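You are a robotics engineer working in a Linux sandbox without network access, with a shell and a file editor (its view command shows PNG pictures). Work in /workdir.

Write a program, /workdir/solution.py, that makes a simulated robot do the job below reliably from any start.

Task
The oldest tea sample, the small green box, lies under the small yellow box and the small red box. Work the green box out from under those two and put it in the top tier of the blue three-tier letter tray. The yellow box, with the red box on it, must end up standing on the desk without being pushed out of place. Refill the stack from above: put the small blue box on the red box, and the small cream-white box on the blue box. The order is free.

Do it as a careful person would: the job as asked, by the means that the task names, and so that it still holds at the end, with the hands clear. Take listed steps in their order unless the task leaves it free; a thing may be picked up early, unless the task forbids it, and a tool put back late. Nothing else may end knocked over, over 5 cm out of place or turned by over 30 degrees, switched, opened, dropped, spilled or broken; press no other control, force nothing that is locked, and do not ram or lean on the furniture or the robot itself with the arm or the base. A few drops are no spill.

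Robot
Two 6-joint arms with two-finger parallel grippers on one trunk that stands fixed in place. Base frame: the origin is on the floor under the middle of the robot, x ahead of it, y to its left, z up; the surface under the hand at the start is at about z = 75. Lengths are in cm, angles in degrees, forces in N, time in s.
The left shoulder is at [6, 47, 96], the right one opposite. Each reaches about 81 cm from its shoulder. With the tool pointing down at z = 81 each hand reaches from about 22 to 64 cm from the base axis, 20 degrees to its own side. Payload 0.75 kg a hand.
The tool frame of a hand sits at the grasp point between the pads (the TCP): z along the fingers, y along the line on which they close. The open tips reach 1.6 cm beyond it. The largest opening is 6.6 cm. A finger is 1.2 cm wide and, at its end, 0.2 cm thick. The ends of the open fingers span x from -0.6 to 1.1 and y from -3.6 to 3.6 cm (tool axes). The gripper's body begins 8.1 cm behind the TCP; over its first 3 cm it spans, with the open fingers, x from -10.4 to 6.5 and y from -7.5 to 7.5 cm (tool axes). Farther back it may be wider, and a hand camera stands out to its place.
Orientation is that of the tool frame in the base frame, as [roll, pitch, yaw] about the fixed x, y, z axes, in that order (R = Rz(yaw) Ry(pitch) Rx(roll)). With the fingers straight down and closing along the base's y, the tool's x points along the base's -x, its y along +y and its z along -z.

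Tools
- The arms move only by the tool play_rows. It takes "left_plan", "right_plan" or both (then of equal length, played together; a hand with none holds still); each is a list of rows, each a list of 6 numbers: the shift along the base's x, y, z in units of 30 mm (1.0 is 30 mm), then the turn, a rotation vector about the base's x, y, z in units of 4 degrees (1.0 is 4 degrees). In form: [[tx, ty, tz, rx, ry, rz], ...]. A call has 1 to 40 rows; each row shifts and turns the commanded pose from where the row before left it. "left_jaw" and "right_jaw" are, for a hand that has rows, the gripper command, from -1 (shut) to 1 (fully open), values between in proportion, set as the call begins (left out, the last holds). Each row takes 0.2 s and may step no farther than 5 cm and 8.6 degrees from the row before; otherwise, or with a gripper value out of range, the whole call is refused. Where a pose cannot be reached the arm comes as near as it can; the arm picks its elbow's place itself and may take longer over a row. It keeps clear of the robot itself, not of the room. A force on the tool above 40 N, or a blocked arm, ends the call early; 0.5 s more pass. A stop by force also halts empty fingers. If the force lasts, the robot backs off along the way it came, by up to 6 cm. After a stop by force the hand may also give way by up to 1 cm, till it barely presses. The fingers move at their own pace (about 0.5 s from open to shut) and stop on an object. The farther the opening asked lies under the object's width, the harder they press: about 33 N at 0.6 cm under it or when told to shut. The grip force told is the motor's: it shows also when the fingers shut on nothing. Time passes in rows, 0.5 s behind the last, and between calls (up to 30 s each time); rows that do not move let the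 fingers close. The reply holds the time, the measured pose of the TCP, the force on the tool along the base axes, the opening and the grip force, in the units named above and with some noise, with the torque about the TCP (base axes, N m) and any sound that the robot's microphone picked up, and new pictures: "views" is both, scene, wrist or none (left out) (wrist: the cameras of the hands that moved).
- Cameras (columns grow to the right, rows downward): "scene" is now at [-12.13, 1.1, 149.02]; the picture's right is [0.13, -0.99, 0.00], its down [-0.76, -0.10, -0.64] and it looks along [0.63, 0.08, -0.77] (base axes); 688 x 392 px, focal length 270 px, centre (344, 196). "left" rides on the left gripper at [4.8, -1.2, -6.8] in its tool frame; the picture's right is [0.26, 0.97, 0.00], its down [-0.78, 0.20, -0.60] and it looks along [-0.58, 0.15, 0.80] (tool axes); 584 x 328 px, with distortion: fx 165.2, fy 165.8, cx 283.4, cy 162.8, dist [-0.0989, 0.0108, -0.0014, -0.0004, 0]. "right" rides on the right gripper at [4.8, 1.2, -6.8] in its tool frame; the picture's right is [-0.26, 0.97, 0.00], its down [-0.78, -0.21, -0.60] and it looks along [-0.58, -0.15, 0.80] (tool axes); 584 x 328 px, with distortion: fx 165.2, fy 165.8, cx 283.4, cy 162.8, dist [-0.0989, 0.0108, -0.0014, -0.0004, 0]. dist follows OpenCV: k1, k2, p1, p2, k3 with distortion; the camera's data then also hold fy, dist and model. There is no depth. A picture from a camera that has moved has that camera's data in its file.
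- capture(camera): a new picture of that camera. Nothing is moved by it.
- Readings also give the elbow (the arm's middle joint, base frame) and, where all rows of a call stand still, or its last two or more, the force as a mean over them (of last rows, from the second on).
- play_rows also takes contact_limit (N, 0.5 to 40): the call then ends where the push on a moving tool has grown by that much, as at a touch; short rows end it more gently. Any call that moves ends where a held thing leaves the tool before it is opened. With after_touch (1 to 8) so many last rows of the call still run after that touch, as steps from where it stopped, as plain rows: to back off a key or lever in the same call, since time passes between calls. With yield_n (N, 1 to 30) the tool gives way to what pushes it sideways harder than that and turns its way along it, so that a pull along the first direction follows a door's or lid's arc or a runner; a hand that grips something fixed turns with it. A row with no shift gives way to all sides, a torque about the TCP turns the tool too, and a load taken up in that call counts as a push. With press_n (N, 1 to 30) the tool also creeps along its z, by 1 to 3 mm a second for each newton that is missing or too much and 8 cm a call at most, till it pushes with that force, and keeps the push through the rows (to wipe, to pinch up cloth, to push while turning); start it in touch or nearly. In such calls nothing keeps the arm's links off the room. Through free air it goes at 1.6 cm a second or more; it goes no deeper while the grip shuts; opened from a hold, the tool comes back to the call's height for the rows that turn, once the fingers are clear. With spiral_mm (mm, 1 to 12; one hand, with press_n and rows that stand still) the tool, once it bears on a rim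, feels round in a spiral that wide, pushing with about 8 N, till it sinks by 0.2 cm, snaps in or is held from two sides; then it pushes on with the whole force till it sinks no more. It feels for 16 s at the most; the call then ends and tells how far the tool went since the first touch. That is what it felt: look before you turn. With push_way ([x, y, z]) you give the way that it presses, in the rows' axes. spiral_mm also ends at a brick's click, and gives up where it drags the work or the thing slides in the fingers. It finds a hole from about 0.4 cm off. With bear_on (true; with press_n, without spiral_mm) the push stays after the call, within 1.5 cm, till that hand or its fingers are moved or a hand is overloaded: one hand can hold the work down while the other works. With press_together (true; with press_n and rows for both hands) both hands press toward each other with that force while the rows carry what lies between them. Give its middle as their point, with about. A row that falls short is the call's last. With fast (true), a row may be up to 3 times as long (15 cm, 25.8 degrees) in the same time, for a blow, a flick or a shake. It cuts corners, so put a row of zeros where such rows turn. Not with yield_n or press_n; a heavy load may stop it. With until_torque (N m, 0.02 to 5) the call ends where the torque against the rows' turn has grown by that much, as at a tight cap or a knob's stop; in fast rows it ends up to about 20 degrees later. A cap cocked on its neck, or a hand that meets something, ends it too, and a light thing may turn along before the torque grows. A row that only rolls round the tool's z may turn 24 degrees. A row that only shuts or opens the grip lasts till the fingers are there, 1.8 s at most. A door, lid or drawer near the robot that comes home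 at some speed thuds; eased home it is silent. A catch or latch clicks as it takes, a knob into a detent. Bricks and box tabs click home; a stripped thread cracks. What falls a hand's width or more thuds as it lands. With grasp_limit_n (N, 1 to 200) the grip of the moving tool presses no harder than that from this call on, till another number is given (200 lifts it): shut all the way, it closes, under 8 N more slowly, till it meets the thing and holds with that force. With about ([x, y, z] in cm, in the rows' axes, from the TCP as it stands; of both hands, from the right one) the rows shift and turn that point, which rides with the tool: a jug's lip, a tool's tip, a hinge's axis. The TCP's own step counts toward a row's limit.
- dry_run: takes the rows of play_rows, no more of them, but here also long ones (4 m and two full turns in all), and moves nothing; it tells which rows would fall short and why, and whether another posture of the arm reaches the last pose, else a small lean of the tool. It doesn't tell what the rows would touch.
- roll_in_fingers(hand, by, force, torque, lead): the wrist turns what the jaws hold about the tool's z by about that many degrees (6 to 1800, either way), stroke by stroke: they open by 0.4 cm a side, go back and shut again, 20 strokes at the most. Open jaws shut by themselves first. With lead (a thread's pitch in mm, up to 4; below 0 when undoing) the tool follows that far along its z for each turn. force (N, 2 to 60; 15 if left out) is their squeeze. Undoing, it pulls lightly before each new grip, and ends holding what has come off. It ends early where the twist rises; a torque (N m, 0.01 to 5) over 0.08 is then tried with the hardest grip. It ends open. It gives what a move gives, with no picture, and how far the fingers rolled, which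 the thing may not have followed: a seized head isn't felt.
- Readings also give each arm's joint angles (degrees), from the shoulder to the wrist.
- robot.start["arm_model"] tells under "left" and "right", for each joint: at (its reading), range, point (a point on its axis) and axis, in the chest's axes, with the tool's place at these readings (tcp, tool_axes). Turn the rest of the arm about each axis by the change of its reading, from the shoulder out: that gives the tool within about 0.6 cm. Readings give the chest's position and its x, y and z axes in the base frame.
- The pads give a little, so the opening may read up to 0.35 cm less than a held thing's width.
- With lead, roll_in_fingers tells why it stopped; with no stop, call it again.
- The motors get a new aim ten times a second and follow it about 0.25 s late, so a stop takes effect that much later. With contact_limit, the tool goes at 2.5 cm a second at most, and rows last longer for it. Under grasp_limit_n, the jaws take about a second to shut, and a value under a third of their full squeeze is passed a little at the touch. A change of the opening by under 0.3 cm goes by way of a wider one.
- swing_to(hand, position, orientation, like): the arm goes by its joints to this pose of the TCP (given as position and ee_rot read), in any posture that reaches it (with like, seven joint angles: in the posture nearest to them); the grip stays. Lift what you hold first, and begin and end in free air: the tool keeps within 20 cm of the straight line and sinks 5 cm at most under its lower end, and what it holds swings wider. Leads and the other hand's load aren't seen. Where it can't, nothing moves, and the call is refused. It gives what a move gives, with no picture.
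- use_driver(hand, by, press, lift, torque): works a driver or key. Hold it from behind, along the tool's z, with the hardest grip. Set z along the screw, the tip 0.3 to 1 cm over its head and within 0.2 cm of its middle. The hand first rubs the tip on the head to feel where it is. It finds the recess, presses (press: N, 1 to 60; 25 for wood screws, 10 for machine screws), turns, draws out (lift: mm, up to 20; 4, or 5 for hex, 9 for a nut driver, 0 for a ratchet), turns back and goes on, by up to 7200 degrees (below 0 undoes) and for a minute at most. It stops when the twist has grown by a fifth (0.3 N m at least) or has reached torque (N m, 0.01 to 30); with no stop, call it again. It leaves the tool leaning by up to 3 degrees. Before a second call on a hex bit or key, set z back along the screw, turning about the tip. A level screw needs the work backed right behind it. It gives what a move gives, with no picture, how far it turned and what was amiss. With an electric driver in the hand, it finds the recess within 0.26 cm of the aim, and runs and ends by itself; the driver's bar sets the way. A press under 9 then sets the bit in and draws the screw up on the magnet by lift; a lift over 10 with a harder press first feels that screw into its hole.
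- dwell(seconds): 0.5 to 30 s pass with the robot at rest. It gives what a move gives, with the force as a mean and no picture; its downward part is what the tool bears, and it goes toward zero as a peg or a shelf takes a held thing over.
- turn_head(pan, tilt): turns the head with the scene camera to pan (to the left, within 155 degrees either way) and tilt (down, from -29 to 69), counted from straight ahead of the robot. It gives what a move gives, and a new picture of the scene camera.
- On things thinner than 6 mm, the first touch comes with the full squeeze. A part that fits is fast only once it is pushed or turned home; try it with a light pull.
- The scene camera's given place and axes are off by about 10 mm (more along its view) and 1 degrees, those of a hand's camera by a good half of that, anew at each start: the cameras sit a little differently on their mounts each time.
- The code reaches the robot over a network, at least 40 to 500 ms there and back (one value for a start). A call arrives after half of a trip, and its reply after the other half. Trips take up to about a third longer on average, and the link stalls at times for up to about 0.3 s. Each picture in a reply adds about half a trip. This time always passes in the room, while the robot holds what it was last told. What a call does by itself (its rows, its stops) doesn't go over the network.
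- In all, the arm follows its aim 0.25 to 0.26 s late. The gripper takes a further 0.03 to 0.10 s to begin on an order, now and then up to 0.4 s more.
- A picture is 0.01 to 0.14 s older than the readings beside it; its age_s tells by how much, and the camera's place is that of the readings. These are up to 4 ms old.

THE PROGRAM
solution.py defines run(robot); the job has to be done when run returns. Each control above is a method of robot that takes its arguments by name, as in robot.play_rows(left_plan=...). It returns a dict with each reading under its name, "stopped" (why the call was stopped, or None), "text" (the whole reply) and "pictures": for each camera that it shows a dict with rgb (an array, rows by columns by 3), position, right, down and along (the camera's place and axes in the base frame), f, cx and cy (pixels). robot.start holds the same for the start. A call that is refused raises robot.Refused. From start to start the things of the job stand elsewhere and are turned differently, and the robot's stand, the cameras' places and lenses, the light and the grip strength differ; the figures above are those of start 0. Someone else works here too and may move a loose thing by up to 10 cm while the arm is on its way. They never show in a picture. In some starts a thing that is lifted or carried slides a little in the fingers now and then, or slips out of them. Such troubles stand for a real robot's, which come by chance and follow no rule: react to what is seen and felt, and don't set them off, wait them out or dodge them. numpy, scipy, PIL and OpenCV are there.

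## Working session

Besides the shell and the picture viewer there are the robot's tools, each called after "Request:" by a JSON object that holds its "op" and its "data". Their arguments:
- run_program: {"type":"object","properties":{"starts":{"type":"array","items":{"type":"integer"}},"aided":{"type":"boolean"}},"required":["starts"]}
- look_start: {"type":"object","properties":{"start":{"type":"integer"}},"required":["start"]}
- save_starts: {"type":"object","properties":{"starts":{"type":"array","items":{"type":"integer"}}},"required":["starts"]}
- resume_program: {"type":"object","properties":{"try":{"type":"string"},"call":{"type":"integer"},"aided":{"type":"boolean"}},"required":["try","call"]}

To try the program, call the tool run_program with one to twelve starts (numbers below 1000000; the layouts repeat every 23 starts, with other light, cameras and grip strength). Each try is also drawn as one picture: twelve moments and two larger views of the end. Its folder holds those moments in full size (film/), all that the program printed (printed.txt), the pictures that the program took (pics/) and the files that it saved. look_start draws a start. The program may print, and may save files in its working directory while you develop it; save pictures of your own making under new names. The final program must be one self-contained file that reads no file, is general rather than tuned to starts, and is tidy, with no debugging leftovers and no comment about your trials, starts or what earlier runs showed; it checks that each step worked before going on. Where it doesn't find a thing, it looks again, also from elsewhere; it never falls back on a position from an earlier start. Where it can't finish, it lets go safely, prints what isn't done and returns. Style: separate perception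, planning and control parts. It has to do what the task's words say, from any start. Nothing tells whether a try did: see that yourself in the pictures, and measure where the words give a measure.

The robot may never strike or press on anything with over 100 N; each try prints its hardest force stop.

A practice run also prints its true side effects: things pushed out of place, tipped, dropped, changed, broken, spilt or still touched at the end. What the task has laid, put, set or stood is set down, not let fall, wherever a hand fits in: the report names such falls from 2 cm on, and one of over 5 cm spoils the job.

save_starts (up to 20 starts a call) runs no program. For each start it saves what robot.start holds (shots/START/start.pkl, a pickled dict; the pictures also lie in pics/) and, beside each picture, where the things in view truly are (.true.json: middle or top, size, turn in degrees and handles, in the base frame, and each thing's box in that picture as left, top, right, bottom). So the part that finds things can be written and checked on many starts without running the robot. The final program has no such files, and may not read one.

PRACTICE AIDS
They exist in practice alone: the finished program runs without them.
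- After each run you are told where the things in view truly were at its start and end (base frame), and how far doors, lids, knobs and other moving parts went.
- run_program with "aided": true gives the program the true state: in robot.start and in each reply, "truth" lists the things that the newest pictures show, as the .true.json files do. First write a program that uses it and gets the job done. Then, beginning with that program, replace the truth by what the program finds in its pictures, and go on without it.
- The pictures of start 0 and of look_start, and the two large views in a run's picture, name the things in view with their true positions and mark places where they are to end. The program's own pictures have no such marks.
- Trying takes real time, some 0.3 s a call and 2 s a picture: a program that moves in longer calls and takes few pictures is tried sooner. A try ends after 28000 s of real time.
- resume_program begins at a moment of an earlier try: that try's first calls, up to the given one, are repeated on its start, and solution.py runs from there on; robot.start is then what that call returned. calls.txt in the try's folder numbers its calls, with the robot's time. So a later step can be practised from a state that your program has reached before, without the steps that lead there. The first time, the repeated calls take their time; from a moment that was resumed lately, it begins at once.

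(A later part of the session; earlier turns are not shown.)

```bash
cd /workdir && cat src/b_perception.py
```

```text
# ======================================================================================
# Perception
# ======================================================================================

# Corners of a fingertip's outline as the hand's camera sees it: x, y beyond half the opening, z.
TIP_OUTLINE = np.array([[1.54, 1.29, -1.5], [0.9, 0.0, 1.6], [-0.12, 0.0, 1.6], [-1.1, 0.21, -1.5]])
# The part of the desk that is searched for things: from, to.
SEARCHED = np.array([[19.0, -40.0], [75.0, 35.0]])


def sample(image, pixels):
    """The image's values at the pixels (an array of at least two dimensions plus u, v)."""
    flat = pixels.reshape(len(pixels), -1, 2).astype(np.float32)
    values = cv2.remap(image, flat[..., 0], flat[..., 1], cv2.INTER_LINEAR)
    return values.reshape(pixels.shape[:-1] + image.shape[2:])


def colour_maps(image):
    """For each colour of the job, how well each pixel fits it (0 to 1)."""
    hue, sat, value = cv2.split(cv2.cvtColor(image / 255, cv2.COLOR_RGB2HSV))

    def band(low, high, soft):
        return ramp(np.abs(wrap(hue - (low + high) / 2)) - (high - low) / 2, soft, -soft)

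    wooden = (hue > 30) & (hue < 50) & (sat > 0.35) & (sat < 0.7) & (value > 0.3)
    wood = np.median(sat[wooden]) if wooden.any() else 0.55
    lit = ramp(value, 0.06, 0.12)
    maps = {"red": band(-22, 16, 4) * ramp(sat, 0.14, 0.28) * lit,
            "green": band(60, 165, 5) * ramp(sat, 0.15, 0.28) * lit,
            "yellow": band(35, 60, 3) * ramp(sat, wood + 0.08, wood + 0.2) * lit,
            "blue": band(185, 220, 3) * ramp(sat, 0.12, 0.28) * lit,
            "tray": band(220, 250, 3) * ramp(sat, 0.22, 0.38) * lit,
            "white": ramp(sat, 0.8 * wood, 0.55 * wood) * ramp(value, 0.25, 0.42),
            "dark": ramp(value * (1 + 2 * sat * band(15, 65, 5)), 0.6, 0.42)
            * ramp(value * sat, 0.16, 0.1)}
    maps["grey"] = ramp(sat, 0.7 * wood, 0.45 * wood) * ramp(value, 0.15, 0.3)
    maps["shade"] = ramp(value, 0.36, 0.24)
    maps["glare"] = ramp(value, 0.75, 0.85) * ramp(sat, 0.3, 0.2)
    return {name: fit.astype(np.float32) for name, fit in maps.items()}


class Fingertips:
    """The outline of a hand's two fingertips, in the tool frame."""
    colour = "dark"

    def __init__(self, opening, pose=np.eye(4)):
        self.opening, self.pose = opening, pose

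    def at(self, pose):
        return Fingertips(self.opening, pose)

    def hides(self, eye, points):
        return np.zeros(len(points), bool)

    def edges(self, eye):
        found = []
        for side, (start, end) in itertools.product((-1, 1), itertools.pairwise(TIP_OUTLINE)):
            start, end, middle = ((point + (0, self.opening / 2, 0)) * (1, side, 1)
                                  for point in (start, end, np.array([0.3, 0.5, 0.0])))
            along = (end - start) / np.linalg.norm(end - start)
            outward = np.cross(along, start - eye)
            outward *= np.sign(outward @ (start - middle)) / np.linalg.norm(outward)
            found += [(point, along, outward) for point in np.linspace(start, end, 12)[1:-1]]
        return tuple(np.array(found).transpose(1, 0, 2))


class PlateFront(Thing):
    """The front edges of the robot's own plate: a landmark that every camera can see."""

    def edges(self, eye):
        points, along, outward = super().edges(eye)
        front = (points[:, 0] > self.place[0]) & (np.abs(along[:, 1]) > 0.9)
        return points[front], along[front], outward[front]


class View:
    """One picture, with its lens and what is derived from its pixels."""

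    def __init__(self, picture):
        self.image = cv2.GaussianBlur(picture["rgb"].astype(np.float32), (0, 0), 0.6)
        self.size = np.array(self.image.shape[1::-1])
        self.focal = np.array([picture["f"], picture.get("fy", picture["f"])])
        self.centre = np.array([picture["cx"], picture["cy"]])
        self.dist = np.array(picture.get("dist", np.zeros(5)), float)
        axes = np.array([picture["right"], picture["down"], picture["along"]]).T
        self.stated = frame(picture["position"], Rotation.from_matrix(axes).as_matrix())
        self.pure = colour_maps(self.image)
        # Labels, glare and deep shade take a box's colour away, so grey counts by half.
        self.colours = {name: fit if name in ("white", "dark") else np.maximum(fit, self.pure["grey"] / 2)
                        for name, fit in self.pure.items()}
        self.gradient = [cv2.Sobel(self.image, cv2.CV_32F, *order) / 8 for order in ((1, 0), (0, 1))]
        self.free_depth = np.full(self.image.shape[:2], 1e3, np.float32)

    def pixels(self, local):
        """Projects points given in the camera's own frame."""
        depth = np.maximum(local[..., 2], 0.05)
        x, y = (np.clip(local[..., axis] / depth, -4, 4) for axis in (0, 1))
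        k1, k2, p1, p2, k3 = self.dist
        r2 = x * x + y * y
        gain = 1 + r2 * (k1 + r2 * (k2 + r2 * k3))
        bent = np.stack([x * gain + 2 * p1 * x * y + p2 * (r2 + 2 * x * x),
                         y * gain + 2 * p2 * x * y + p1 * (r2 + 2 * y * y)], -1)
        return bent * self.focal + self.centre

    def project(self, camera, points):
        return self.pixels(apply(inverse(camera), points))

    def mask(self, mount, corners):
        """Notes where, and from what depth on, a convex body on the hand blocks the view."""
        local = apply(inverse(mount), corners)
        depth = np.full_like(self.free_depth, 1e3)
        hull = cv2.convexHull(np.round(self.pixels(local)).astype(np.int32))
        cv2.fillConvexPoly(depth, hull, float(local[:, 2].mean()))
        self.free_depth = np.minimum(self.free_depth, cv2.erode(depth, np.ones((7, 7))))

    def mask_fingers(self, mount, opening):
        for side, sections in itertools.product((-1, 1), itertools.pairwise(FINGER)):
            self.mask(mount, np.array([(x, side * (opening / 2 + y), z) for z, *span in sections
                                       for x in span[:2] for y in span[2:]]))

    def shows(self, camera, points, blockers):
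        """Which of the points lie in the picture with nothing known in front of them."""
        local = apply(inverse(camera), points)
        pixels = self.pixels(local)
        shown = (local[:, 2] > 1) & (pixels > 3).all(1) & (pixels < self.size - 4).all(1)
        shown &= sample(self.free_depth, pixels[:, None])[:, 0] > local[:, 2]
        for thing in blockers:
            shown &= ~thing.hides(camera[:3, 3], points)
        return shown


@dataclass
class Guess:
    """A pose as expected: how far it may be off (shift, turn), and the point it would turn about."""
    pose: np.ndarray
    sigma: np.ndarray
    pivot: np.ndarray

    def motion(self, step):
        return twist(step * self.sigma, self.pivot)


def spread(shift, turn):
    return np.repeat([shift, turn], 3).astype(float)


def planar(shift, turn):
    return np.array([shift, shift, 0, 0, 0, turn], float)


@dataclass
class Match:
    """Edges of a group of things, paired with edges in a picture."""
    points: np.ndarray      # on the things, as they were expected to lie
    pixels: np.ndarray
    normals: np.ndarray
    weights: np.ndarray
    group: Guess
    state: np.ndarray       # errors of the camera and of the group, in units of their sigmas
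    support: float = 0.0    # share of the outline in view that the picture bears out
    seen: float = 0.0       # length of outline borne out, in sample points
    missing: tuple = ()     # colours of the things that should show but don't
    doubt: np.ndarray = None

    @property
    def good(self):
        return self.support > 0.55 and self.seen > 10

    @property
    def merit(self):
        return self.support ** 2 * self.seen

    @property
    def motion(self):
        """What takes the group from where it was believed to where it is seen."""
        return self.group.motion(self.state[6:]) @ self.group.pose


class Tracker:
    """Fits the edges of a rigid group of things to one picture."""

    def __init__(self, view, camera, things, group, blockers=()):
        self.view, self.camera, self.things, self.group = view, camera, things, group
        self.blockers = list(blockers)
        self.random = np.random.default_rng(0)

    def edges(self, state, in_view=True):
        """The camera relative to the unmoved group, and the edge points that it would see."""
        camera = self.camera.motion(state[:6]) @ self.camera.pose
        back = inverse(self.group.motion(state[6:]))
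        camera, blockers = back @ camera, [thing.moved(back) for thing in self.blockers]
        found = [thing.edges(camera[:3, 3]) for thing in self.things]
        colours = np.concatenate([[t.colour] * len(f[0]) for t, f in zip(self.things, found)])
        points, along, outward = (np.concatenate(column) for column in zip(*found))
        if in_view:
            keep = self.view.shows(camera, points, self.things + blockers)
        else:
            keep = ~np.any([t.hides(camera[:3, 3], points) for t in self.things + blockers], axis=0)
            local = apply(inverse(camera), points)
            keep &= (local[:, 2] > 1) & (abs(self.view.pixels(local) - self.view.size / 2)
                                         < self.view.size / 2 + 30).all(1)
        return camera, points[keep], along[keep], outward[keep], colours[keep]

    def project_many(self, states, points):
        eye, group = states[:, :6] * self.camera.sigma, states[:, 6:] * self.group.sigma
        moved = (points - self.group.pivot) @ rot(group[:, 3:]).transpose(0, 2, 1)
        moved += (self.group.pivot + group[:, :3] - eye[:, :3] - self.camera.pivot)[:, None]
        return self.view.pixels(apply(inverse(self.camera.pose),
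                                      moved @ rot(eye[:, 3:]) + self.camera.pivot))

    def search(self, widths=(1.3, 1.0, 0.7, 0.5, 0.35, 0.25), count=700):
        """Cross-entropy search for the state whose outline best encloses the things' colours."""
        mean, cover, best = np.zeros(12), np.eye(12) * 1.5, 0.0
        for width in widths:
            camera, points, _, outward, colours = self.edges(mean, in_view=False)
            outline = np.flatnonzero(outward.any(1))
            if len(outline) < 6:
                return mean, 0.0
            outline = outline[::1 + len(outline) // 70]
            points, outward, colours = points[outline], outward[outline], colours[outline]
            depths = apply(inverse(camera), points)[:, 2]
            reach = max(1.3, width * self.view.focal[0] / np.median(depths))
            offsets = outward * (reach * depths / self.view.focal[0])[:, None]
            known = (self.view.free_depth > depths.min()).astype(np.float32)
            states = self.random.multivariate_normal(mean, cover, count, method="cholesky")
            scores = -0.004 * (states ** 2).sum(1)
            for colour in sorted(set(colours)):
                own = colours == colour
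                blurred = cv2.GaussianBlur(self.view.colours[colour], (0, 0), reach / 2)
                inner, outer = (sample(np.dstack([blurred, known]),
                                       self.project_many(states, points[own] + sign * offsets[own]))
                                for sign in (-1, 1))
                contrast = (inner[..., 0] - outer[..., 0]) * inner[..., 1] * outer[..., 1]
                scores += contrast.sum(1) / len(points)
            elite = np.argsort(-scores)[:count // 16]
            mean, best = states[elite].mean(0), scores[elite[0]]
            cover = 1.3 * np.cov(states[elite].T) + 0.08 * cover
        return mean, best

    def pair(self, state, reach):
        """Pairs each edge point with the likeliest edge across it in the picture."""
        camera, points, along, outward, colours = self.edges(state)
        if len(points) < 8:
            return None
        view = self.view
        pixels = view.project(camera, points)
        tangents = view.project(camera, points + 0.02 * along) - pixels
        lengths = np.linalg.norm(tangents, axis=1)
        tangents /= lengths[:, None] + 1e-9
        normals = tangents[:, ::-1] * (1, -1)
        flip = ((view.project(camera, points + 0.02 * outward) - pixels) * normals).sum(1) < 0
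        normals[flip] *= -1
        offsets = np.arange(-8, 8.01, 0.25)
        line = pixels[:, None] + offsets[:, None] * normals[:, None]
        across = sum(sample(view.gradient[axis], line + side * tangents[:, None]) * normals[:, None, [axis]]
                     for axis in (0, 1) for side in (-1, 0, 1))
        strength = np.linalg.norm(across, axis=-1) / 3
        peaks = (strength >= np.roll(strength, 1, 1)) & (strength >= np.roll(strength, -1, 1))
        outline = outward.any(1)
        inner, outer = np.zeros((2,) + strength.shape)
        for colour in set(colours):
            own = colours == colour
            inner[own], outer[own] = (sample(view.colours[colour], line[own] + side * normals[own, None])
                                      for side in (-2, 2))
        fits = np.where(outline[:, None], (0.15 + 0.85 * inner) * (1 - 0.6 * outer), 0.4)
        merit = peaks * fits * strength / (strength + 12)
        chosen = np.arange(len(points)), (merit * np.exp(-0.5 * (offsets / reach) ** 2)).argmax(1)
        density = np.minimum(1, lengths / 0.02 / 3)
        match = Match(points, line[chosen], normals, merit[chosen] * density, self.group, state)

        def beside(name, side):
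            return sample(view.pure[name], (pixels + 2.5 * side * normals)[:, None])[:, 0] > 0.5

        slack = np.maximum(1.3, 0.12 * view.focal[0] / apply(inverse(camera), points)[:, 2])
        sharp = (np.abs(offsets[chosen[1]]) <= slack) & (strength[chosen] > 5)
        good = sharp & (inner[chosen] > 0.3)
        lengths = density * outline
        match.seen = lengths @ good
        shaded = min(lengths @ (sharp & ~good & beside("shade", -1)), 0.6 * match.seen)
        dazzled = min(lengths @ (~good & beside("glare", -1) & beside("glare", 1)), 0.6 * match.seen)
        match.support = (match.seen + shaded) / max(lengths.sum() - dazzled, 1)
        for colour in sorted(set(colours)):
            own = lengths * (colours == colour)
            if own.sum() > 8 and max(own @ good, own @ beside(colour, -1)) < 0.2 * own.sum():
                match.missing += (colour,)
        return match

    def track(self, state=None):
        """The group's match in the picture, or None where too little of it is in view."""
        if state is None:
            state, _ = self.search()
        for reach in (4.0, 3.0, 2.2, 1.6, 1.3, 1.2):
            match = self.pair(state, reach)
            if match is None:
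                return None
            state = adjust(self.view, self.camera, [match], state, reach / 2.5)[0]
        return self.pair(state, 1.2)


def adjust(view, camera, matches, state, tolerance=0.6):
    """Robust least squares for the camera's error and that of each matched group.

    Returns these errors, in units of their sigmas, and their covariance."""
    def misses(match, state):
        relative = inverse(match.group.motion(state[6:])) @ camera.motion(state[:6]) @ camera.pose
        return ((view.project(relative, match.points) - match.pixels) * match.normals).sum(1)

    state = state.copy()
    for _ in range(4):
        normal, slope = np.eye(len(state)), state.copy()
        for index, match in enumerate(matches):
            own = np.r_[0:6, 6 + 6 * index:12 + 6 * index]
            miss = misses(match, state[own])
            jacobian = np.array([misses(match, state[own] + 1e-4 * step) - miss
                                 for step in np.eye(12)]).T / 1e-4
            weights = 2 * match.weights / (1 + (miss / (1.5 * tolerance)) ** 2)
            normal[np.ix_(own, own)] += jacobian.T @ (jacobian * weights[:, None])
            slope[own] += jacobian.T @ (weights * miss)
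        state -= np.linalg.solve(normal, slope)
    return state, np.linalg.inv(normal)


def fuse(view, camera, matches):
    """Settles all matches of a picture together; returns the camera's error and its doubt."""
    matches = list(matches)
    state = np.zeros(6 + 6 * len(matches))
    for tolerance in (30, 5, 1.5, 0.6):
        state, cover = adjust(view, camera, matches, state, tolerance)
    sigmas = np.sqrt(np.diag(cover)).reshape(-1, 6)
    for match, own, sigma in zip(matches, state[6:].reshape(-1, 6), sigmas[1:]):
        match.state, match.doubt = np.r_[state[:6], own], sigma * match.group.sigma
    return camera.motion(state[:6]), sigmas[0] * camera.sigma


def best_match(matches, bias=1.2):
    """The best of the good matches; a later one has to be clearly better than the first."""
    matches = [match for match in matches if match and match.good]
    return max(matches, key=lambda match: match.merit * (bias if match is matches[0] else 1), default=None)


def calibrate(view, mount, opening):
    """The camera's true place on its hand, from where the fingertips show; None if they don't."""
    camera = Guess(mount, spread(0.45, 0.55), mount[:3, 3])
    tracker = Tracker(view, camera, [Fingertips(opening)], Guess(np.eye(4), np.zeros(6), np.zeros(3)))
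    best = max(filter(None, (tracker.track() for _ in range(4))), key=lambda match: match.seen, default=None)
    return camera.motion(best.state[:6]) @ mount if best and best.support > 0.8 else None


def likely_places(view, camera, things, count):
    """Where on the desk the picture shows patches of the things' colours, of about their size."""
    grid = np.stack(np.meshgrid(*(np.arange(*span, 0.5) for span in SEARCHED.T), [0.0]), -1)[:, :, 0]
    towards = camera[:3, 3] - np.r_[SEARCHED.mean(0), DESK]
    score = 1.0
    for thing in things:
        eye = thing.place + towards
        points = thing.edges(eye)[0]
        points = points[~np.any([other.hides(eye, points) for other in things], axis=0)]
        local = apply(inverse(camera), grid + points.mean(0) - things[0].place * (1, 1, 0))
        fit = sample(view.pure[thing.colour], view.pixels(local)) * (local[..., 2] > 1)
        size = 2 * thing.parts[0][1][:2].min()
        score = score * np.maximum(cv2.GaussianBlur(fit, (0, 0), size / 2)
                                   - 0.7 * cv2.GaussianBlur(fit, (0, 0), size * 1.5), 0)
    peaks = (score == cv2.dilate(score, np.ones((7, 7)))) & (score > 0.04 ** len(things))
    return grid[peaks][np.argsort(-score[peaks])[:count]]


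def locate(view, camera, things, blockers=(), count=5):
    """Searches the whole desk for a group of things; returns the best match, or None."""
    origin = things[0].place * (1, 1, 0)
    size = things[0].parts[0][1][:2].min()
    matches = []
    places = likely_places(view, camera.pose, things, count)
    for place, yaw in itertools.product(places, range(0, things[0].period, 45)):
        move = level(place, yaw) @ inverse(level(origin, heading(things[0].pose)))
        group = Guess(move, planar(1 + size / 4, 15), place)
        moved = [thing.moved(move) for thing in things]
        matches.append(Tracker(view, camera, moved, group, blockers).track())
    return max(filter(None, matches), key=lambda match: match.merit, default=None)


def refit_held(view, mount, box):
    """Fits a held box, given in the tool frame; returns it as it is seen, or None."""
    camera = Guess(mount, spread(0.03, 0.15), mount[:3, 3])
    slide = Guess(np.eye(4), np.array([0.5, 0.1, 0.5, 1.0, 5.0, 1.0]), np.array([0, 0, 0.5]))
    match = Tracker(view, camera, [box], slide).track()
    return box.moved(match.motion) if match and match.good else None


class World:
    """What is known of the things that stand on the desk, by colour."""

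    def __init__(self):
        self.fixed = [PLATE]
        self.things = {}
        self.groups = []        # colours of the things that stand together, from the bottom up
        self.lost = set()       # colours of the things whose place isn't known

    def __getitem__(self, colour):
        return self.things[colour]

    def group_of(self, colour):
        return next(group for group in self.groups if colour in group)

    def add(self, thing, on=None):
        self.things[thing.colour] = thing
        if on:
            self.group_of(on).append(thing.colour)
        else:
            self.groups.append([thing.colour])

    def remove(self, colour):
        self.group_of(colour).remove(colour)
        self.groups = [group for group in self.groups if group]
        return self.things.pop(colour)

    def having(self, thing):
        """The world as it would be with that thing moved there."""
        world = copy.deepcopy(self)
        world.things[thing.colour] = thing
        return world

    def others(self, *colours):
        return self.fixed + [thing for colour, thing in self.things.items()
                          if colour not in self.lost.union(colours)]

    def tracks(self, view, camera, group, blockers, slack):
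        """Fits of a group about where it is believed to be; that way round comes first."""
        things = [self[colour] for colour in group]
        place = things[0].place
        for turn in range(0, things[0].period, 180):
            guess = Guess(twist(np.r_[0, 0, 0, turn * UP], place), slack * planar(*things[0].doubt), place)
            tracker = Tracker(view, camera, [thing.moved(guess.pose) for thing in things], guess, blockers)
            if group[0] not in self.lost and len(tracker.edges(np.zeros(12))[1]) >= 12:
                yield tracker.track()
                if slack > 1:
                    yield tracker.track(np.zeros(12))

    def observe(self, view, camera, hands=(), sought=()):
        """Updates the things from one picture. The sought ones may be anywhere on the desk.

        Returns the colours seen, the camera's error and the doubt that is left about it."""
        plate = Tracker(view, camera, [PlateFront("dark", PLATE.pose, PLATE.parts)],
                        Guess(np.eye(4), planar(0.2, 0.2), PLATE.place), self.others()[1:] + list(hands)).track()
        found = {(): plate} if plate and plate.good else {}
        groups = {tuple(group): self.others(*group) + list(hands) for group in self.groups}
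        for group, blockers in groups.items():
            if match := best_match(self.tracks(view, camera, group, blockers, 1)):
                found[group] = match
        motion, doubt = fuse(view, camera, found.values())
        # What was seen has told where the camera is, which helps with what was not.
        known = Guess(motion @ camera.pose, np.maximum(doubt, camera.sigma / 3), camera.pivot)
        for group, blockers in groups.items():
            match = found.get(group)
            if not match or match.support < 0.8:
                match = best_match([match, *self.tracks(view, known, group, blockers, 2.5)])
            if set(group) & set(sought) and (not match or match.support < 0.75):
                match = best_match([match, locate(view, known, [self[colour] for colour in group], blockers)], 1.5)
            if match:
                found[group] = match
        motion, doubt = fuse(view, camera, found.values())
        for group, match in found.items():
            away = np.linalg.norm(match.group.pivot[:2] - camera.pose[:2, 3]) + camera.pose[2, 3] - DESK
            self.lost -= set(group)
            for colour in group:
                self.things[colour] = self[colour].moved(match.motion)
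                self[colour].doubt = (max(*match.doubt[:2], 0.2 + 0.008 * away), max(match.doubt[5], 1 + 0.03 * away))
        return {colour: match for group, match in found.items() for colour in group
                if colour not in match.missing}, motion, doubt
```

```bash
cd /workdir && cat src/c_planning.py
```

```text
# ======================================================================================
# Planning
# ======================================================================================

SHOULDER = {"left": np.array([6.0, 47.0, 96.0]), "right": np.array([6.0, -47.0, 96.0])}
UPPER_ARM, FOREARM, HAND_LENGTH = 30.6, 30.0, 20.0
FOREARM_RADIUS = 3.0
LONGEST_REACH = 59.6        # from shoulder to wrist
TOO_DEAR = 9.0              # a plan that costs more is not carried out


def tool(position, azimuth, tilt):
    """A hand's pose: fingers down, then swung forward by tilt towards the azimuth."""
    return frame(position, rot([0, 0, azimuth]) @ rot([0, 180 - tilt, 0]))


def shell(half, spacing=1.6):
    """Points on the surface of a cuboid."""
    axes = [np.linspace(-h, h, int(np.ceil(2 * h / spacing)) + 1) for h in half]
    points = np.stack(np.meshgrid(*axes), -1).reshape(-1, 3)
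    return points[np.isclose(np.abs(points), half).any(1)]


def hand_points(opening):
    """Points on a hand's surface, in the tool frame."""
    depths = np.linspace(FINGER[0, 0], TIP, 13)
    x0, x1, y0, y1 = (np.interp(depths, FINGER[:, 0], column) for column in FINGER.T[1:])
    fingers = [np.c_[x, side * (opening / 2 + y), depths]
               for side in (-1, 1) for x in (x0, (x0 + x1) / 2, x1) for y in (y0, y1)]
    return np.vstack(fingers + [apply(part.pose, shell(part.parts[0][1])) for part in HOUSINGS])


SHOVING_GAP = 2.5
HAND_POINTS, SHOVING_POINTS, BOX_POINTS = hand_points(OPEN), hand_points(SHOVING_GAP), shell(BOX)


def clearance(poses, points, obstacles):
    """For each pose, the least distance between the points that ride on it and the obstacles."""
    poses = np.asarray(poses)
    placed = points @ np.swapaxes(poses[..., :3, :3], -1, -2) + poses[..., None, :3, 3]
    return np.min([thing.distance(placed).min(-1) for thing in obstacles], axis=0)


def room_cost(room, wanted=2.5, least=0.6):
    """Nothing where there is ample room, more as it gets tight, and steeply more below the least."""
    return np.maximum(wanted - room, 0) ** 2 + 40 * np.maximum(least - room, 0)


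class Limb:
    """An arm as the planner knows it: its reach, and how its hand lies off its readings."""

    def __init__(self, side):
        self.side = side
        self.error = np.zeros(6)    # a shift in the base frame, a turn in the tool frame

    def as_read(self, poses):
        """The readings at which the hand would truly have these poses."""
        poses = np.array(poses)
        poses[..., :3, 3] -= self.error[:3]
        poses[..., :3, :3] = poses[..., :3, :3] @ rot(-self.error[3:])
        return poses

    def linkage(self, reads):
        """For these readings: the level axis on which shoulder and elbow turn, the elbow, the wrist."""
        shoulder = SHOULDER[self.side]
        out = reads[..., :3, 3] - HAND_LENGTH * reads[..., :3, 2] - shoulder
        span = np.linalg.norm(out, axis=-1, keepdims=True)
        axis = unit(np.cross(UP, out))
        along = np.minimum((span ** 2 + UPPER_ARM ** 2 - FOREARM ** 2) / (2 * span), UPPER_ARM)
        elbow = (along * out + np.sqrt(UPPER_ARM ** 2 - along ** 2) * np.cross(out, axis)) / span
        return axis, shoulder + elbow, shoulder + out

    def posture(self, poses):
        """For each pose: the reach to spare (cm; negative also near a joint's stop) and the bend
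        of the wrist (degrees; a nearly straight wrist is ill controlled)."""
        reads = self.as_read(poses)
        axis, elbow, wrist = self.linkage(reads)
        span = np.linalg.norm(wrist - SHOULDER[self.side], axis=1)
        forearm = unit(wrist - elbow)
        turn = np.stack([np.cross(axis, forearm), axis, forearm], 1) @ reads[:, :3, :3]
        bend = np.degrees(np.arccos(np.clip(turn[:, 2, 2], -1, 1)))
        roll = np.degrees(np.arctan2(turn[:, 1, 2], turn[:, 0, 2]))
        spin = np.degrees(np.arctan2(turn[:, 2, 1], -turn[:, 2, 0]))
        joints = np.min([118 - bend, 130 - abs(roll), 165 - abs(spin)], axis=0) / 5
        return np.min([LONGEST_REACH - span, span - 22, joints], axis=0), bend

    def forearm_room(self, poses, obstacles):
        """For each pose, the least distance between the forearm and the obstacles."""
        _, elbow, wrist = self.linkage(self.as_read(poses))
        points = np.linspace(elbow, wrist, 12)
        return np.min([thing.distance(points).min(0) for thing in obstacles], axis=0) - FOREARM_RADIUS

    def cost(self, poses):
        spare, bend = self.posture(poses)
        return 0.5 * room_cost(spare, 1.8, 0) + (np.maximum(30 - bend, 0) / 15) ** 2

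    def sweep(self, start, end, pace):
        """Poses from start to end, turning the way round that keeps the wrist off its stop."""
        yaws = []
        for pose in (start, end):
            out = pose[:3, 3] - HAND_LENGTH * pose[:3, 2] - SHOULDER[self.side]
            azimuth = np.degrees(np.arctan2(out[1], out[0]))
            yaws.append(azimuth + wrap(heading(pose) - azimuth))
        turn = yaws[1] - yaws[0]
        step = difference(start, stepped(end, [0, 0, 0, 0, 0, -turn]))
        count = int(max(np.linalg.norm(step[:3]), (np.linalg.norm(step[3:]) + abs(turn)) / 2) / pace) + 1
        return [stepped(stepped(start, step * share), [0, 0, 0, 0, 0, turn * share])
                for share in np.arange(1, count + 1) / count]

    def route(self, start, goal, points, obstacles, pace):
        """Poses from start to goal: up, across and down, no higher than clear passage needs."""
        best = np.inf, None
        for rises in sorted(itertools.product((0, 3, 6, 10, 15), repeat=2), key=sum):
            if best[0] < 0.03 * sum(rises):
                break
            first, last = (shifted(pose, (0, 0, rise)) for pose, rise in zip((start, goal), rises))
            across = self.sweep(first, last, pace)
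            room = min(clearance([first] + across, points, obstacles).min(),
                       self.forearm_room(across, obstacles).min())
            cost = room_cost(room, 3.5) + 4 * max(0, -self.posture(across)[0].min()) + 0.03 * sum(rises)
            if cost < best[0]:
                best = cost, between(start, first, pace) + across + between(last, goal, pace)
        return best[1]


@dataclass
class Goal:
    """Where a box may be set down: its poses in the frame of another thing, and their costs."""
    base: str
    poses: np.ndarray
    hovers: np.ndarray      # the box's pose just before each set-down
    costs: np.ndarray


def on_box(base):
    """On top of a box, in line with it as far as the arm allows."""
    turns = np.array([0, -8, 8, -16, 16, -24, 24])
    poses = [level((0, 0, 2 * BOX[2]), flip + turn) for flip in (0, 180) for turn in turns]
    return Goal(base, np.array(poses), np.array([shifted(pose, (0, 0, 3.5)) for pose in poses]),
                np.tile(np.abs(turns) / 8, 2))


def in_tray():
    """On the floor of the top tier. Far out, the box may touch down with its far edge first."""
    options = []
    for yaw, pitch in itertools.product(range(0, 360, 10), (0, 4, 8, 12)):
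        turn = rot([0, 0, yaw]) @ rot([0, pitch, 0])
        extent = np.abs(turn) @ BOX
        for place in itertools.product(np.arange(-7, 7.1), np.arange(-10, 10.1)):
            room = (TIER[:2] - 0.4 - extent[:2] - np.abs(place)).min()
            if room > 1.2:
                options.append((frame((*place, TOP_FLOOR + extent[2]), turn),
                                level((*place, TOP_RIM + BOX[2] + 2.0), yaw), room_cost(room) + (pitch / 10) ** 2))
    return Goal("tray", *map(np.array, zip(*options)))


def plan_set_down(limb, grip, goal, world, colour):
    """The cheapest of the goal's poses for a box with that pose in the hand: its cost and index."""
    hands, hovers = (world[goal.base].pose @ poses @ inverse(grip) for poses in (goal.poses, goal.hovers))
    bounds = goal.costs + np.maximum(limb.cost(hands), limb.cost(hovers))
    obstacles = world.others(colour, None if goal.base == "tray" else goal.base)
    order = np.argsort(bounds)[:1200]
    best = np.inf, None
    for chunk in (order[first:first + 60] for first in range(0, len(order), 60)):
        if bounds[chunk[0]] > min(best[0] - 0.15, TOO_DEAR) and best[1] is not None:
            break
        costs = bounds[chunk] + room_cost(clearance(hands[chunk], HAND_POINTS, obstacles), wanted=2.2)
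        if costs.min() < best[0]:
            best = costs.min(), chunk[costs.argmin()]
    return best


@dataclass
class Grasp:
    """A way to take a box by its long sides, from one end (flip 0) or from the other (180)."""
    flip: float
    tilt: float
    back: float     # of the TCP from the box's middle, towards the hand
    up: float
    lean: float     # of the way in

    def pose(self, box, distance=0.0):
        """The hand's pose that far out on its way in."""
        out = distance * rot([0, -self.lean, 0])[:, 2]
        return box.pose @ level((0, 0, 0), self.flip) @ tool(out + (-self.back, 0, self.up), 0, self.tilt)

    def grip(self):
        """The box's pose in the hand."""
        return inverse(tool((-self.back, 0, self.up), 0, self.tilt))

    def entry(self, top=BOX[2]):
        """How far out the fingertips stand just clear of that height over the box's middle."""
        lowest = apply(inverse(self.grip()), HAND_POINTS)[:, 2].min()
        return (top + 0.8 - lowest) / np.cos(np.radians(self.lean))


def plan_grasp(limbs, world, colour, goal):
    """The cheapest way to take a box so that it can be set down at the goal: cost, limb, grasp."""
    box, obstacles = world[colour], world.others(colour)
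    options = []
    for flip, tilt, back, up in itertools.product((0, 180), range(-20, 51, 10), (-1, 0.5, 1.5, 2.2), (0.7, 1.4)):
        grasp = Grasp(flip, tilt, back, up, tilt / 2)
        path = [grasp.pose(box, distance) for distance in (0, 3, 7)]
        own = (room_cost(clearance(path, HAND_POINTS, obstacles).min(), least=0.9) + ((tilt - 35) / 40) ** 2
               + 0.1 * (back - np.sin(np.radians(tilt))) ** 2 + 0.3 * (up - 0.7))
        options += [(own + limb.cost(path).max() + room_cost(limb.forearm_room(path, obstacles).min()), limb, grasp)
                    for limb in limbs]
    best, set_downs = (TOO_DEAR, None, None), {}
    for cost, limb, grasp in sorted(options, key=lambda option: option[0]):
        if cost > best[0] - 0.1:
            break
        key = limb.side, grasp.tilt, grasp.back, grasp.up
        if key not in set_downs:
            set_downs[key] = plan_set_down(limb, grasp.grip(), goal, world, colour)[0]
        if cost + set_downs[key] < best[0]:
            best = cost + set_downs[key], limb, grasp
    return best


def plan_shove(limbs, world, colour, goal, lane=()):
    """How to slide a box that is hemmed in, or in a lane that must be free, to where it can be taken.

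    Returns the limb, the hand's pose with its tips on the box, and the shift; None if there is no way."""
    box, obstacles = world[colour], world.others(colour)
    shifts = np.array([length * rot([0, 0, azimuth])[:, 0]
                       for length in (3, 4.5, 6, 8, 10, 13) for azimuth in range(0, 360, 15)])
    paths = np.array([[shifted(box.pose, share * shift) for share in np.linspace(0, 1, 8)] for shift in shifts])
    rooms = clearance(paths, BOX_POINTS, obstacles)
    costs = 0.3 * np.linalg.norm(shifts, axis=1) + 0.1 * np.maximum(7 - rooms[:, -1], 0) ** 2
    costs[rooms.min(1) < min(rooms[0, 0] - 0.1, 1.5)] = np.inf
    costs[paths[:, -1, 1, 3] < min(world["tray"].place[1] - TIER[1], box.place[1] - 0.1)] = np.inf
    if len(lane):
        costs += [room_cost(box.at(pose).distance(lane).min(), 3.0, 2.0) for pose in paths[:, -1]]
    for index in np.argsort(costs)[:12]:
        shift = shifts[index]
        if costs[index] > 2 * TOO_DEAR or goal and plan_grasp(limbs, world.having(box.at(paths[index, -1])), colour, goal)[0] > 5:
            continue
        options = []
        for limb, azimuth, tilt in itertools.product(limbs, range(0, 360, 15), (0, 15, 30)):
            hand = tool(box.place + BOX[2] * UP - unit(shift), azimuth, tilt) @ frame((0, 0, -TIP))
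            path = [shifted(hand, way) for way in (5 * UP, 0, shift / 2, shift)]
            room = min(clearance(path, SHOVING_POINTS, obstacles).min(), limb.forearm_room(path, obstacles).min())
            options.append((room_cost(room) + limb.cost(path).max() + (tilt / 30) ** 2
                            + abs(hand[:3, 1] @ unit(shift)), limb, hand))
        cost, limb, hand = min(options, key=lambda option: option[0])
        if cost < TOO_DEAR:
            return limb, hand, shift
    return None
```

```bash
cd /workdir && cat src/d_control.py
```

```text
# ======================================================================================
# Control
# ======================================================================================

ROW = np.repeat([3.0, 4.0], 3)      # what 1.0 in a row stands for
STILL = [0.0] * 6
SOFTNESS = np.array([0.39, 0.2])    # degrees by which shoulder and elbow trail their aim for each N m


class Trouble(Exception):
    """A step did not work out."""


class Slipped(Trouble):
    """A held box has left the hand."""

    def __init__(self, arm):
        super().__init__(f"the {arm.held.colour} box slipped out of the {arm.side} hand")
        self.arm = arm


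class Arm(Limb):
    """One arm. Its poses are true ones, as far as its camera has told them from its readings."""

    def __init__(self, robot, side):
        super().__init__(side)
        self.robot = robot
        self.note(robot.start)
        self.mount = inverse(self.read) @ View(robot.start["pictures"][side]).stated
        self.doubt = spread(0.7, 3.0)
        self.held = None        # the box in the fingers, in the tool frame
        self.partner = None

    def note(self, reply):
        turn = Rotation.from_euler("xyz", reply[self.side + "_ee_rot"], degrees=True)
        self.read = frame(reply[self.side + "_position"], turn.as_matrix())
        self.opening = reply[self.side + "_width"]
        self.force = np.array(reply.get(self.side + "_mean force", reply[self.side + "_wrist_force"]))

    @property
    def pose(self):
        return frame(self.read[:3, 3] + self.error[:3], self.read[:3, :3] @ rot(self.error[3:]))

    @property
    def gripping(self):
        return 2 * BOX[1] - 0.6 < self.opening < 2 * BOX[1] + 0.25

    def parts(self):
        return hand_parts(self.pose, self.opening) + ([self.held.moved(self.pose)] if self.held else [])

    def points(self):
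        return np.vstack([HAND_POINTS, apply(self.held.pose, BOX_POINTS)]) if self.held else HAND_POINTS

    def miss(self, target):
        """How far the hand is from the target: distance and angle."""
        step = difference(self.pose, target)
        return np.linalg.norm(step[:3]), np.linalg.norm(step[3:])

    # ---- its camera

    def view(self):
        return View(self.send([STILL] * 2, views="wrist")["pictures"][self.side])

    def camera(self):
        return Guess(self.pose @ self.mount, self.doubt, self.pose[:3, 3])

    def correct(self, motion, doubt):
        """Takes in what a picture has told of the hand's true pose."""
        pose = motion @ self.pose
        self.error = np.r_[pose[:3, 3] - self.read[:3, 3], rotvec(self.read[:3, :3].T @ pose[:3, :3])]
        self.doubt = np.maximum(doubt, spread(0.1, 0.4))

    # ---- friction: shoulder and elbow stay put till their aim leads them by enough

    def angles(self, read):
        axis, elbow, wrist = self.linkage(read)
        links = np.array([elbow - SHOULDER[self.side], wrist - elbow])
        upper, fore = np.degrees(np.arctan2(links @ np.cross(axis, UP), links[:, 2]))
        return np.array([upper, fore - upper])

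    def lead(self):
        """How far the aims of shoulder and elbow now lead them, as their torques tell."""
        axis, elbow, wrist = self.linkage(self.read)
        return -SOFTNESS * (np.cross(wrist - [SHOULDER[self.side], elbow], self.force) @ axis) / 100

    def lead_needed(self, read, turn):
        """The lead at which shoulder and elbow turn on that way."""
        reach = np.linalg.norm((self.linkage(read)[2] - SHOULDER[self.side])[:2])
        return SOFTNESS * np.where(turn > 0, (0.6 + 0.03 * reach, 1.4), (-0.8 - 0.06 * reach, -1.9))

    def aim(self, read, lead):
        axis, elbow, _ = self.linkage(read)
        shoulder, elbow = (twist(np.r_[0, 0, 0, angle * axis], pivot)
                           for angle, pivot in zip(lead, (SHOULDER[self.side], elbow)))
        return shoulder @ elbow @ read

    # ---- moving

    def send(self, rows, **options):
        reply = self.robot.play_rows(**{self.side + "_plan": rows}, **options)
        for arm in (self, self.partner):
            arm.note(reply)
        for arm in (self, self.partner):
            if arm.held and not arm.gripping:
                raise Slipped(arm)
        return reply

    def follow(self, aims, **options):
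        """Plays the steps between the aims; returns why they stopped early, or None."""
        rows = [(difference(*pair) / ROW).tolist() for pair in itertools.pairwise(aims)] + [STILL] * 2
        for first in range(0, len(rows), 40):
            if stopped := self.send(rows[first:first + 40], **options)["stopped"]:
                return stopped
        return None

    def play(self, poses):
        """Moves through the poses, counting from where the hand is and making up for friction.

        Returns why it stopped early, or None."""
        path, lead = [self.read] + list(self.as_read(poses)), self.lead()
        aims = [self.aim(self.read, lead)]
        for before, after in itertools.pairwise(path):
            turn = self.angles(after) - self.angles(before)
            last, lead = lead, np.where(np.abs(turn) > 0.06, self.lead_needed(after, turn), lead)
            if np.abs(lead - last).max() > 0.4:
                aims.append(self.aim(before, lead))
            aims.append(self.aim(after, lead))
            step = difference(before, after)
            growth = spread(0.02, 0.07) * (np.linalg.norm(step[:3]) + np.linalg.norm(step[3:]) / 2)
            self.doubt = np.minimum(self.doubt + growth, spread(0.7, 3.0))
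        return self.follow(aims)

    def move(self, target, pace=2.0, within=0.3, tries=3):
        """Moves straight to the target and makes up what the soft joints leave short."""
        for _ in range(tries):
            stopped = self.play(between(self.pose, target, pace))
            distance, angle = self.miss(target)
            if stopped or (distance < within and angle < 6 * within):
                return stopped
        return None

    def feel_to(self, target, within=0.25):
        """Moves to the target in stages so short that the soft joints can't press hard on anything.

        Returns False where something holds the hand back."""
        stages = between(self.pose, target, 1.9)
        for stage in stages:
            self.move(stage, pace=0.6, within=within if stage is stages[-1] else 0.45, tries=2)
            if self.miss(stage)[0] > 0.75:
                return False
        return True

    def slide(self, shift, force):
        """Moves over a level surface while pressing down on it."""
        path = [self.read] + between(self.read, shifted(self.read, shift), 0.4)
        self.follow(path, press_n=force, push_way=[0, 0, -1])

    def relax(self):
        """Stops pressing on whatever the hand bears on."""
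        self.follow([self.aim(self.read, self.lead()), self.read])

    def set_jaw(self, opening):
        self.send([STILL] * 4, **{self.side + "_jaw": 2 * opening / OPEN - 1})
```

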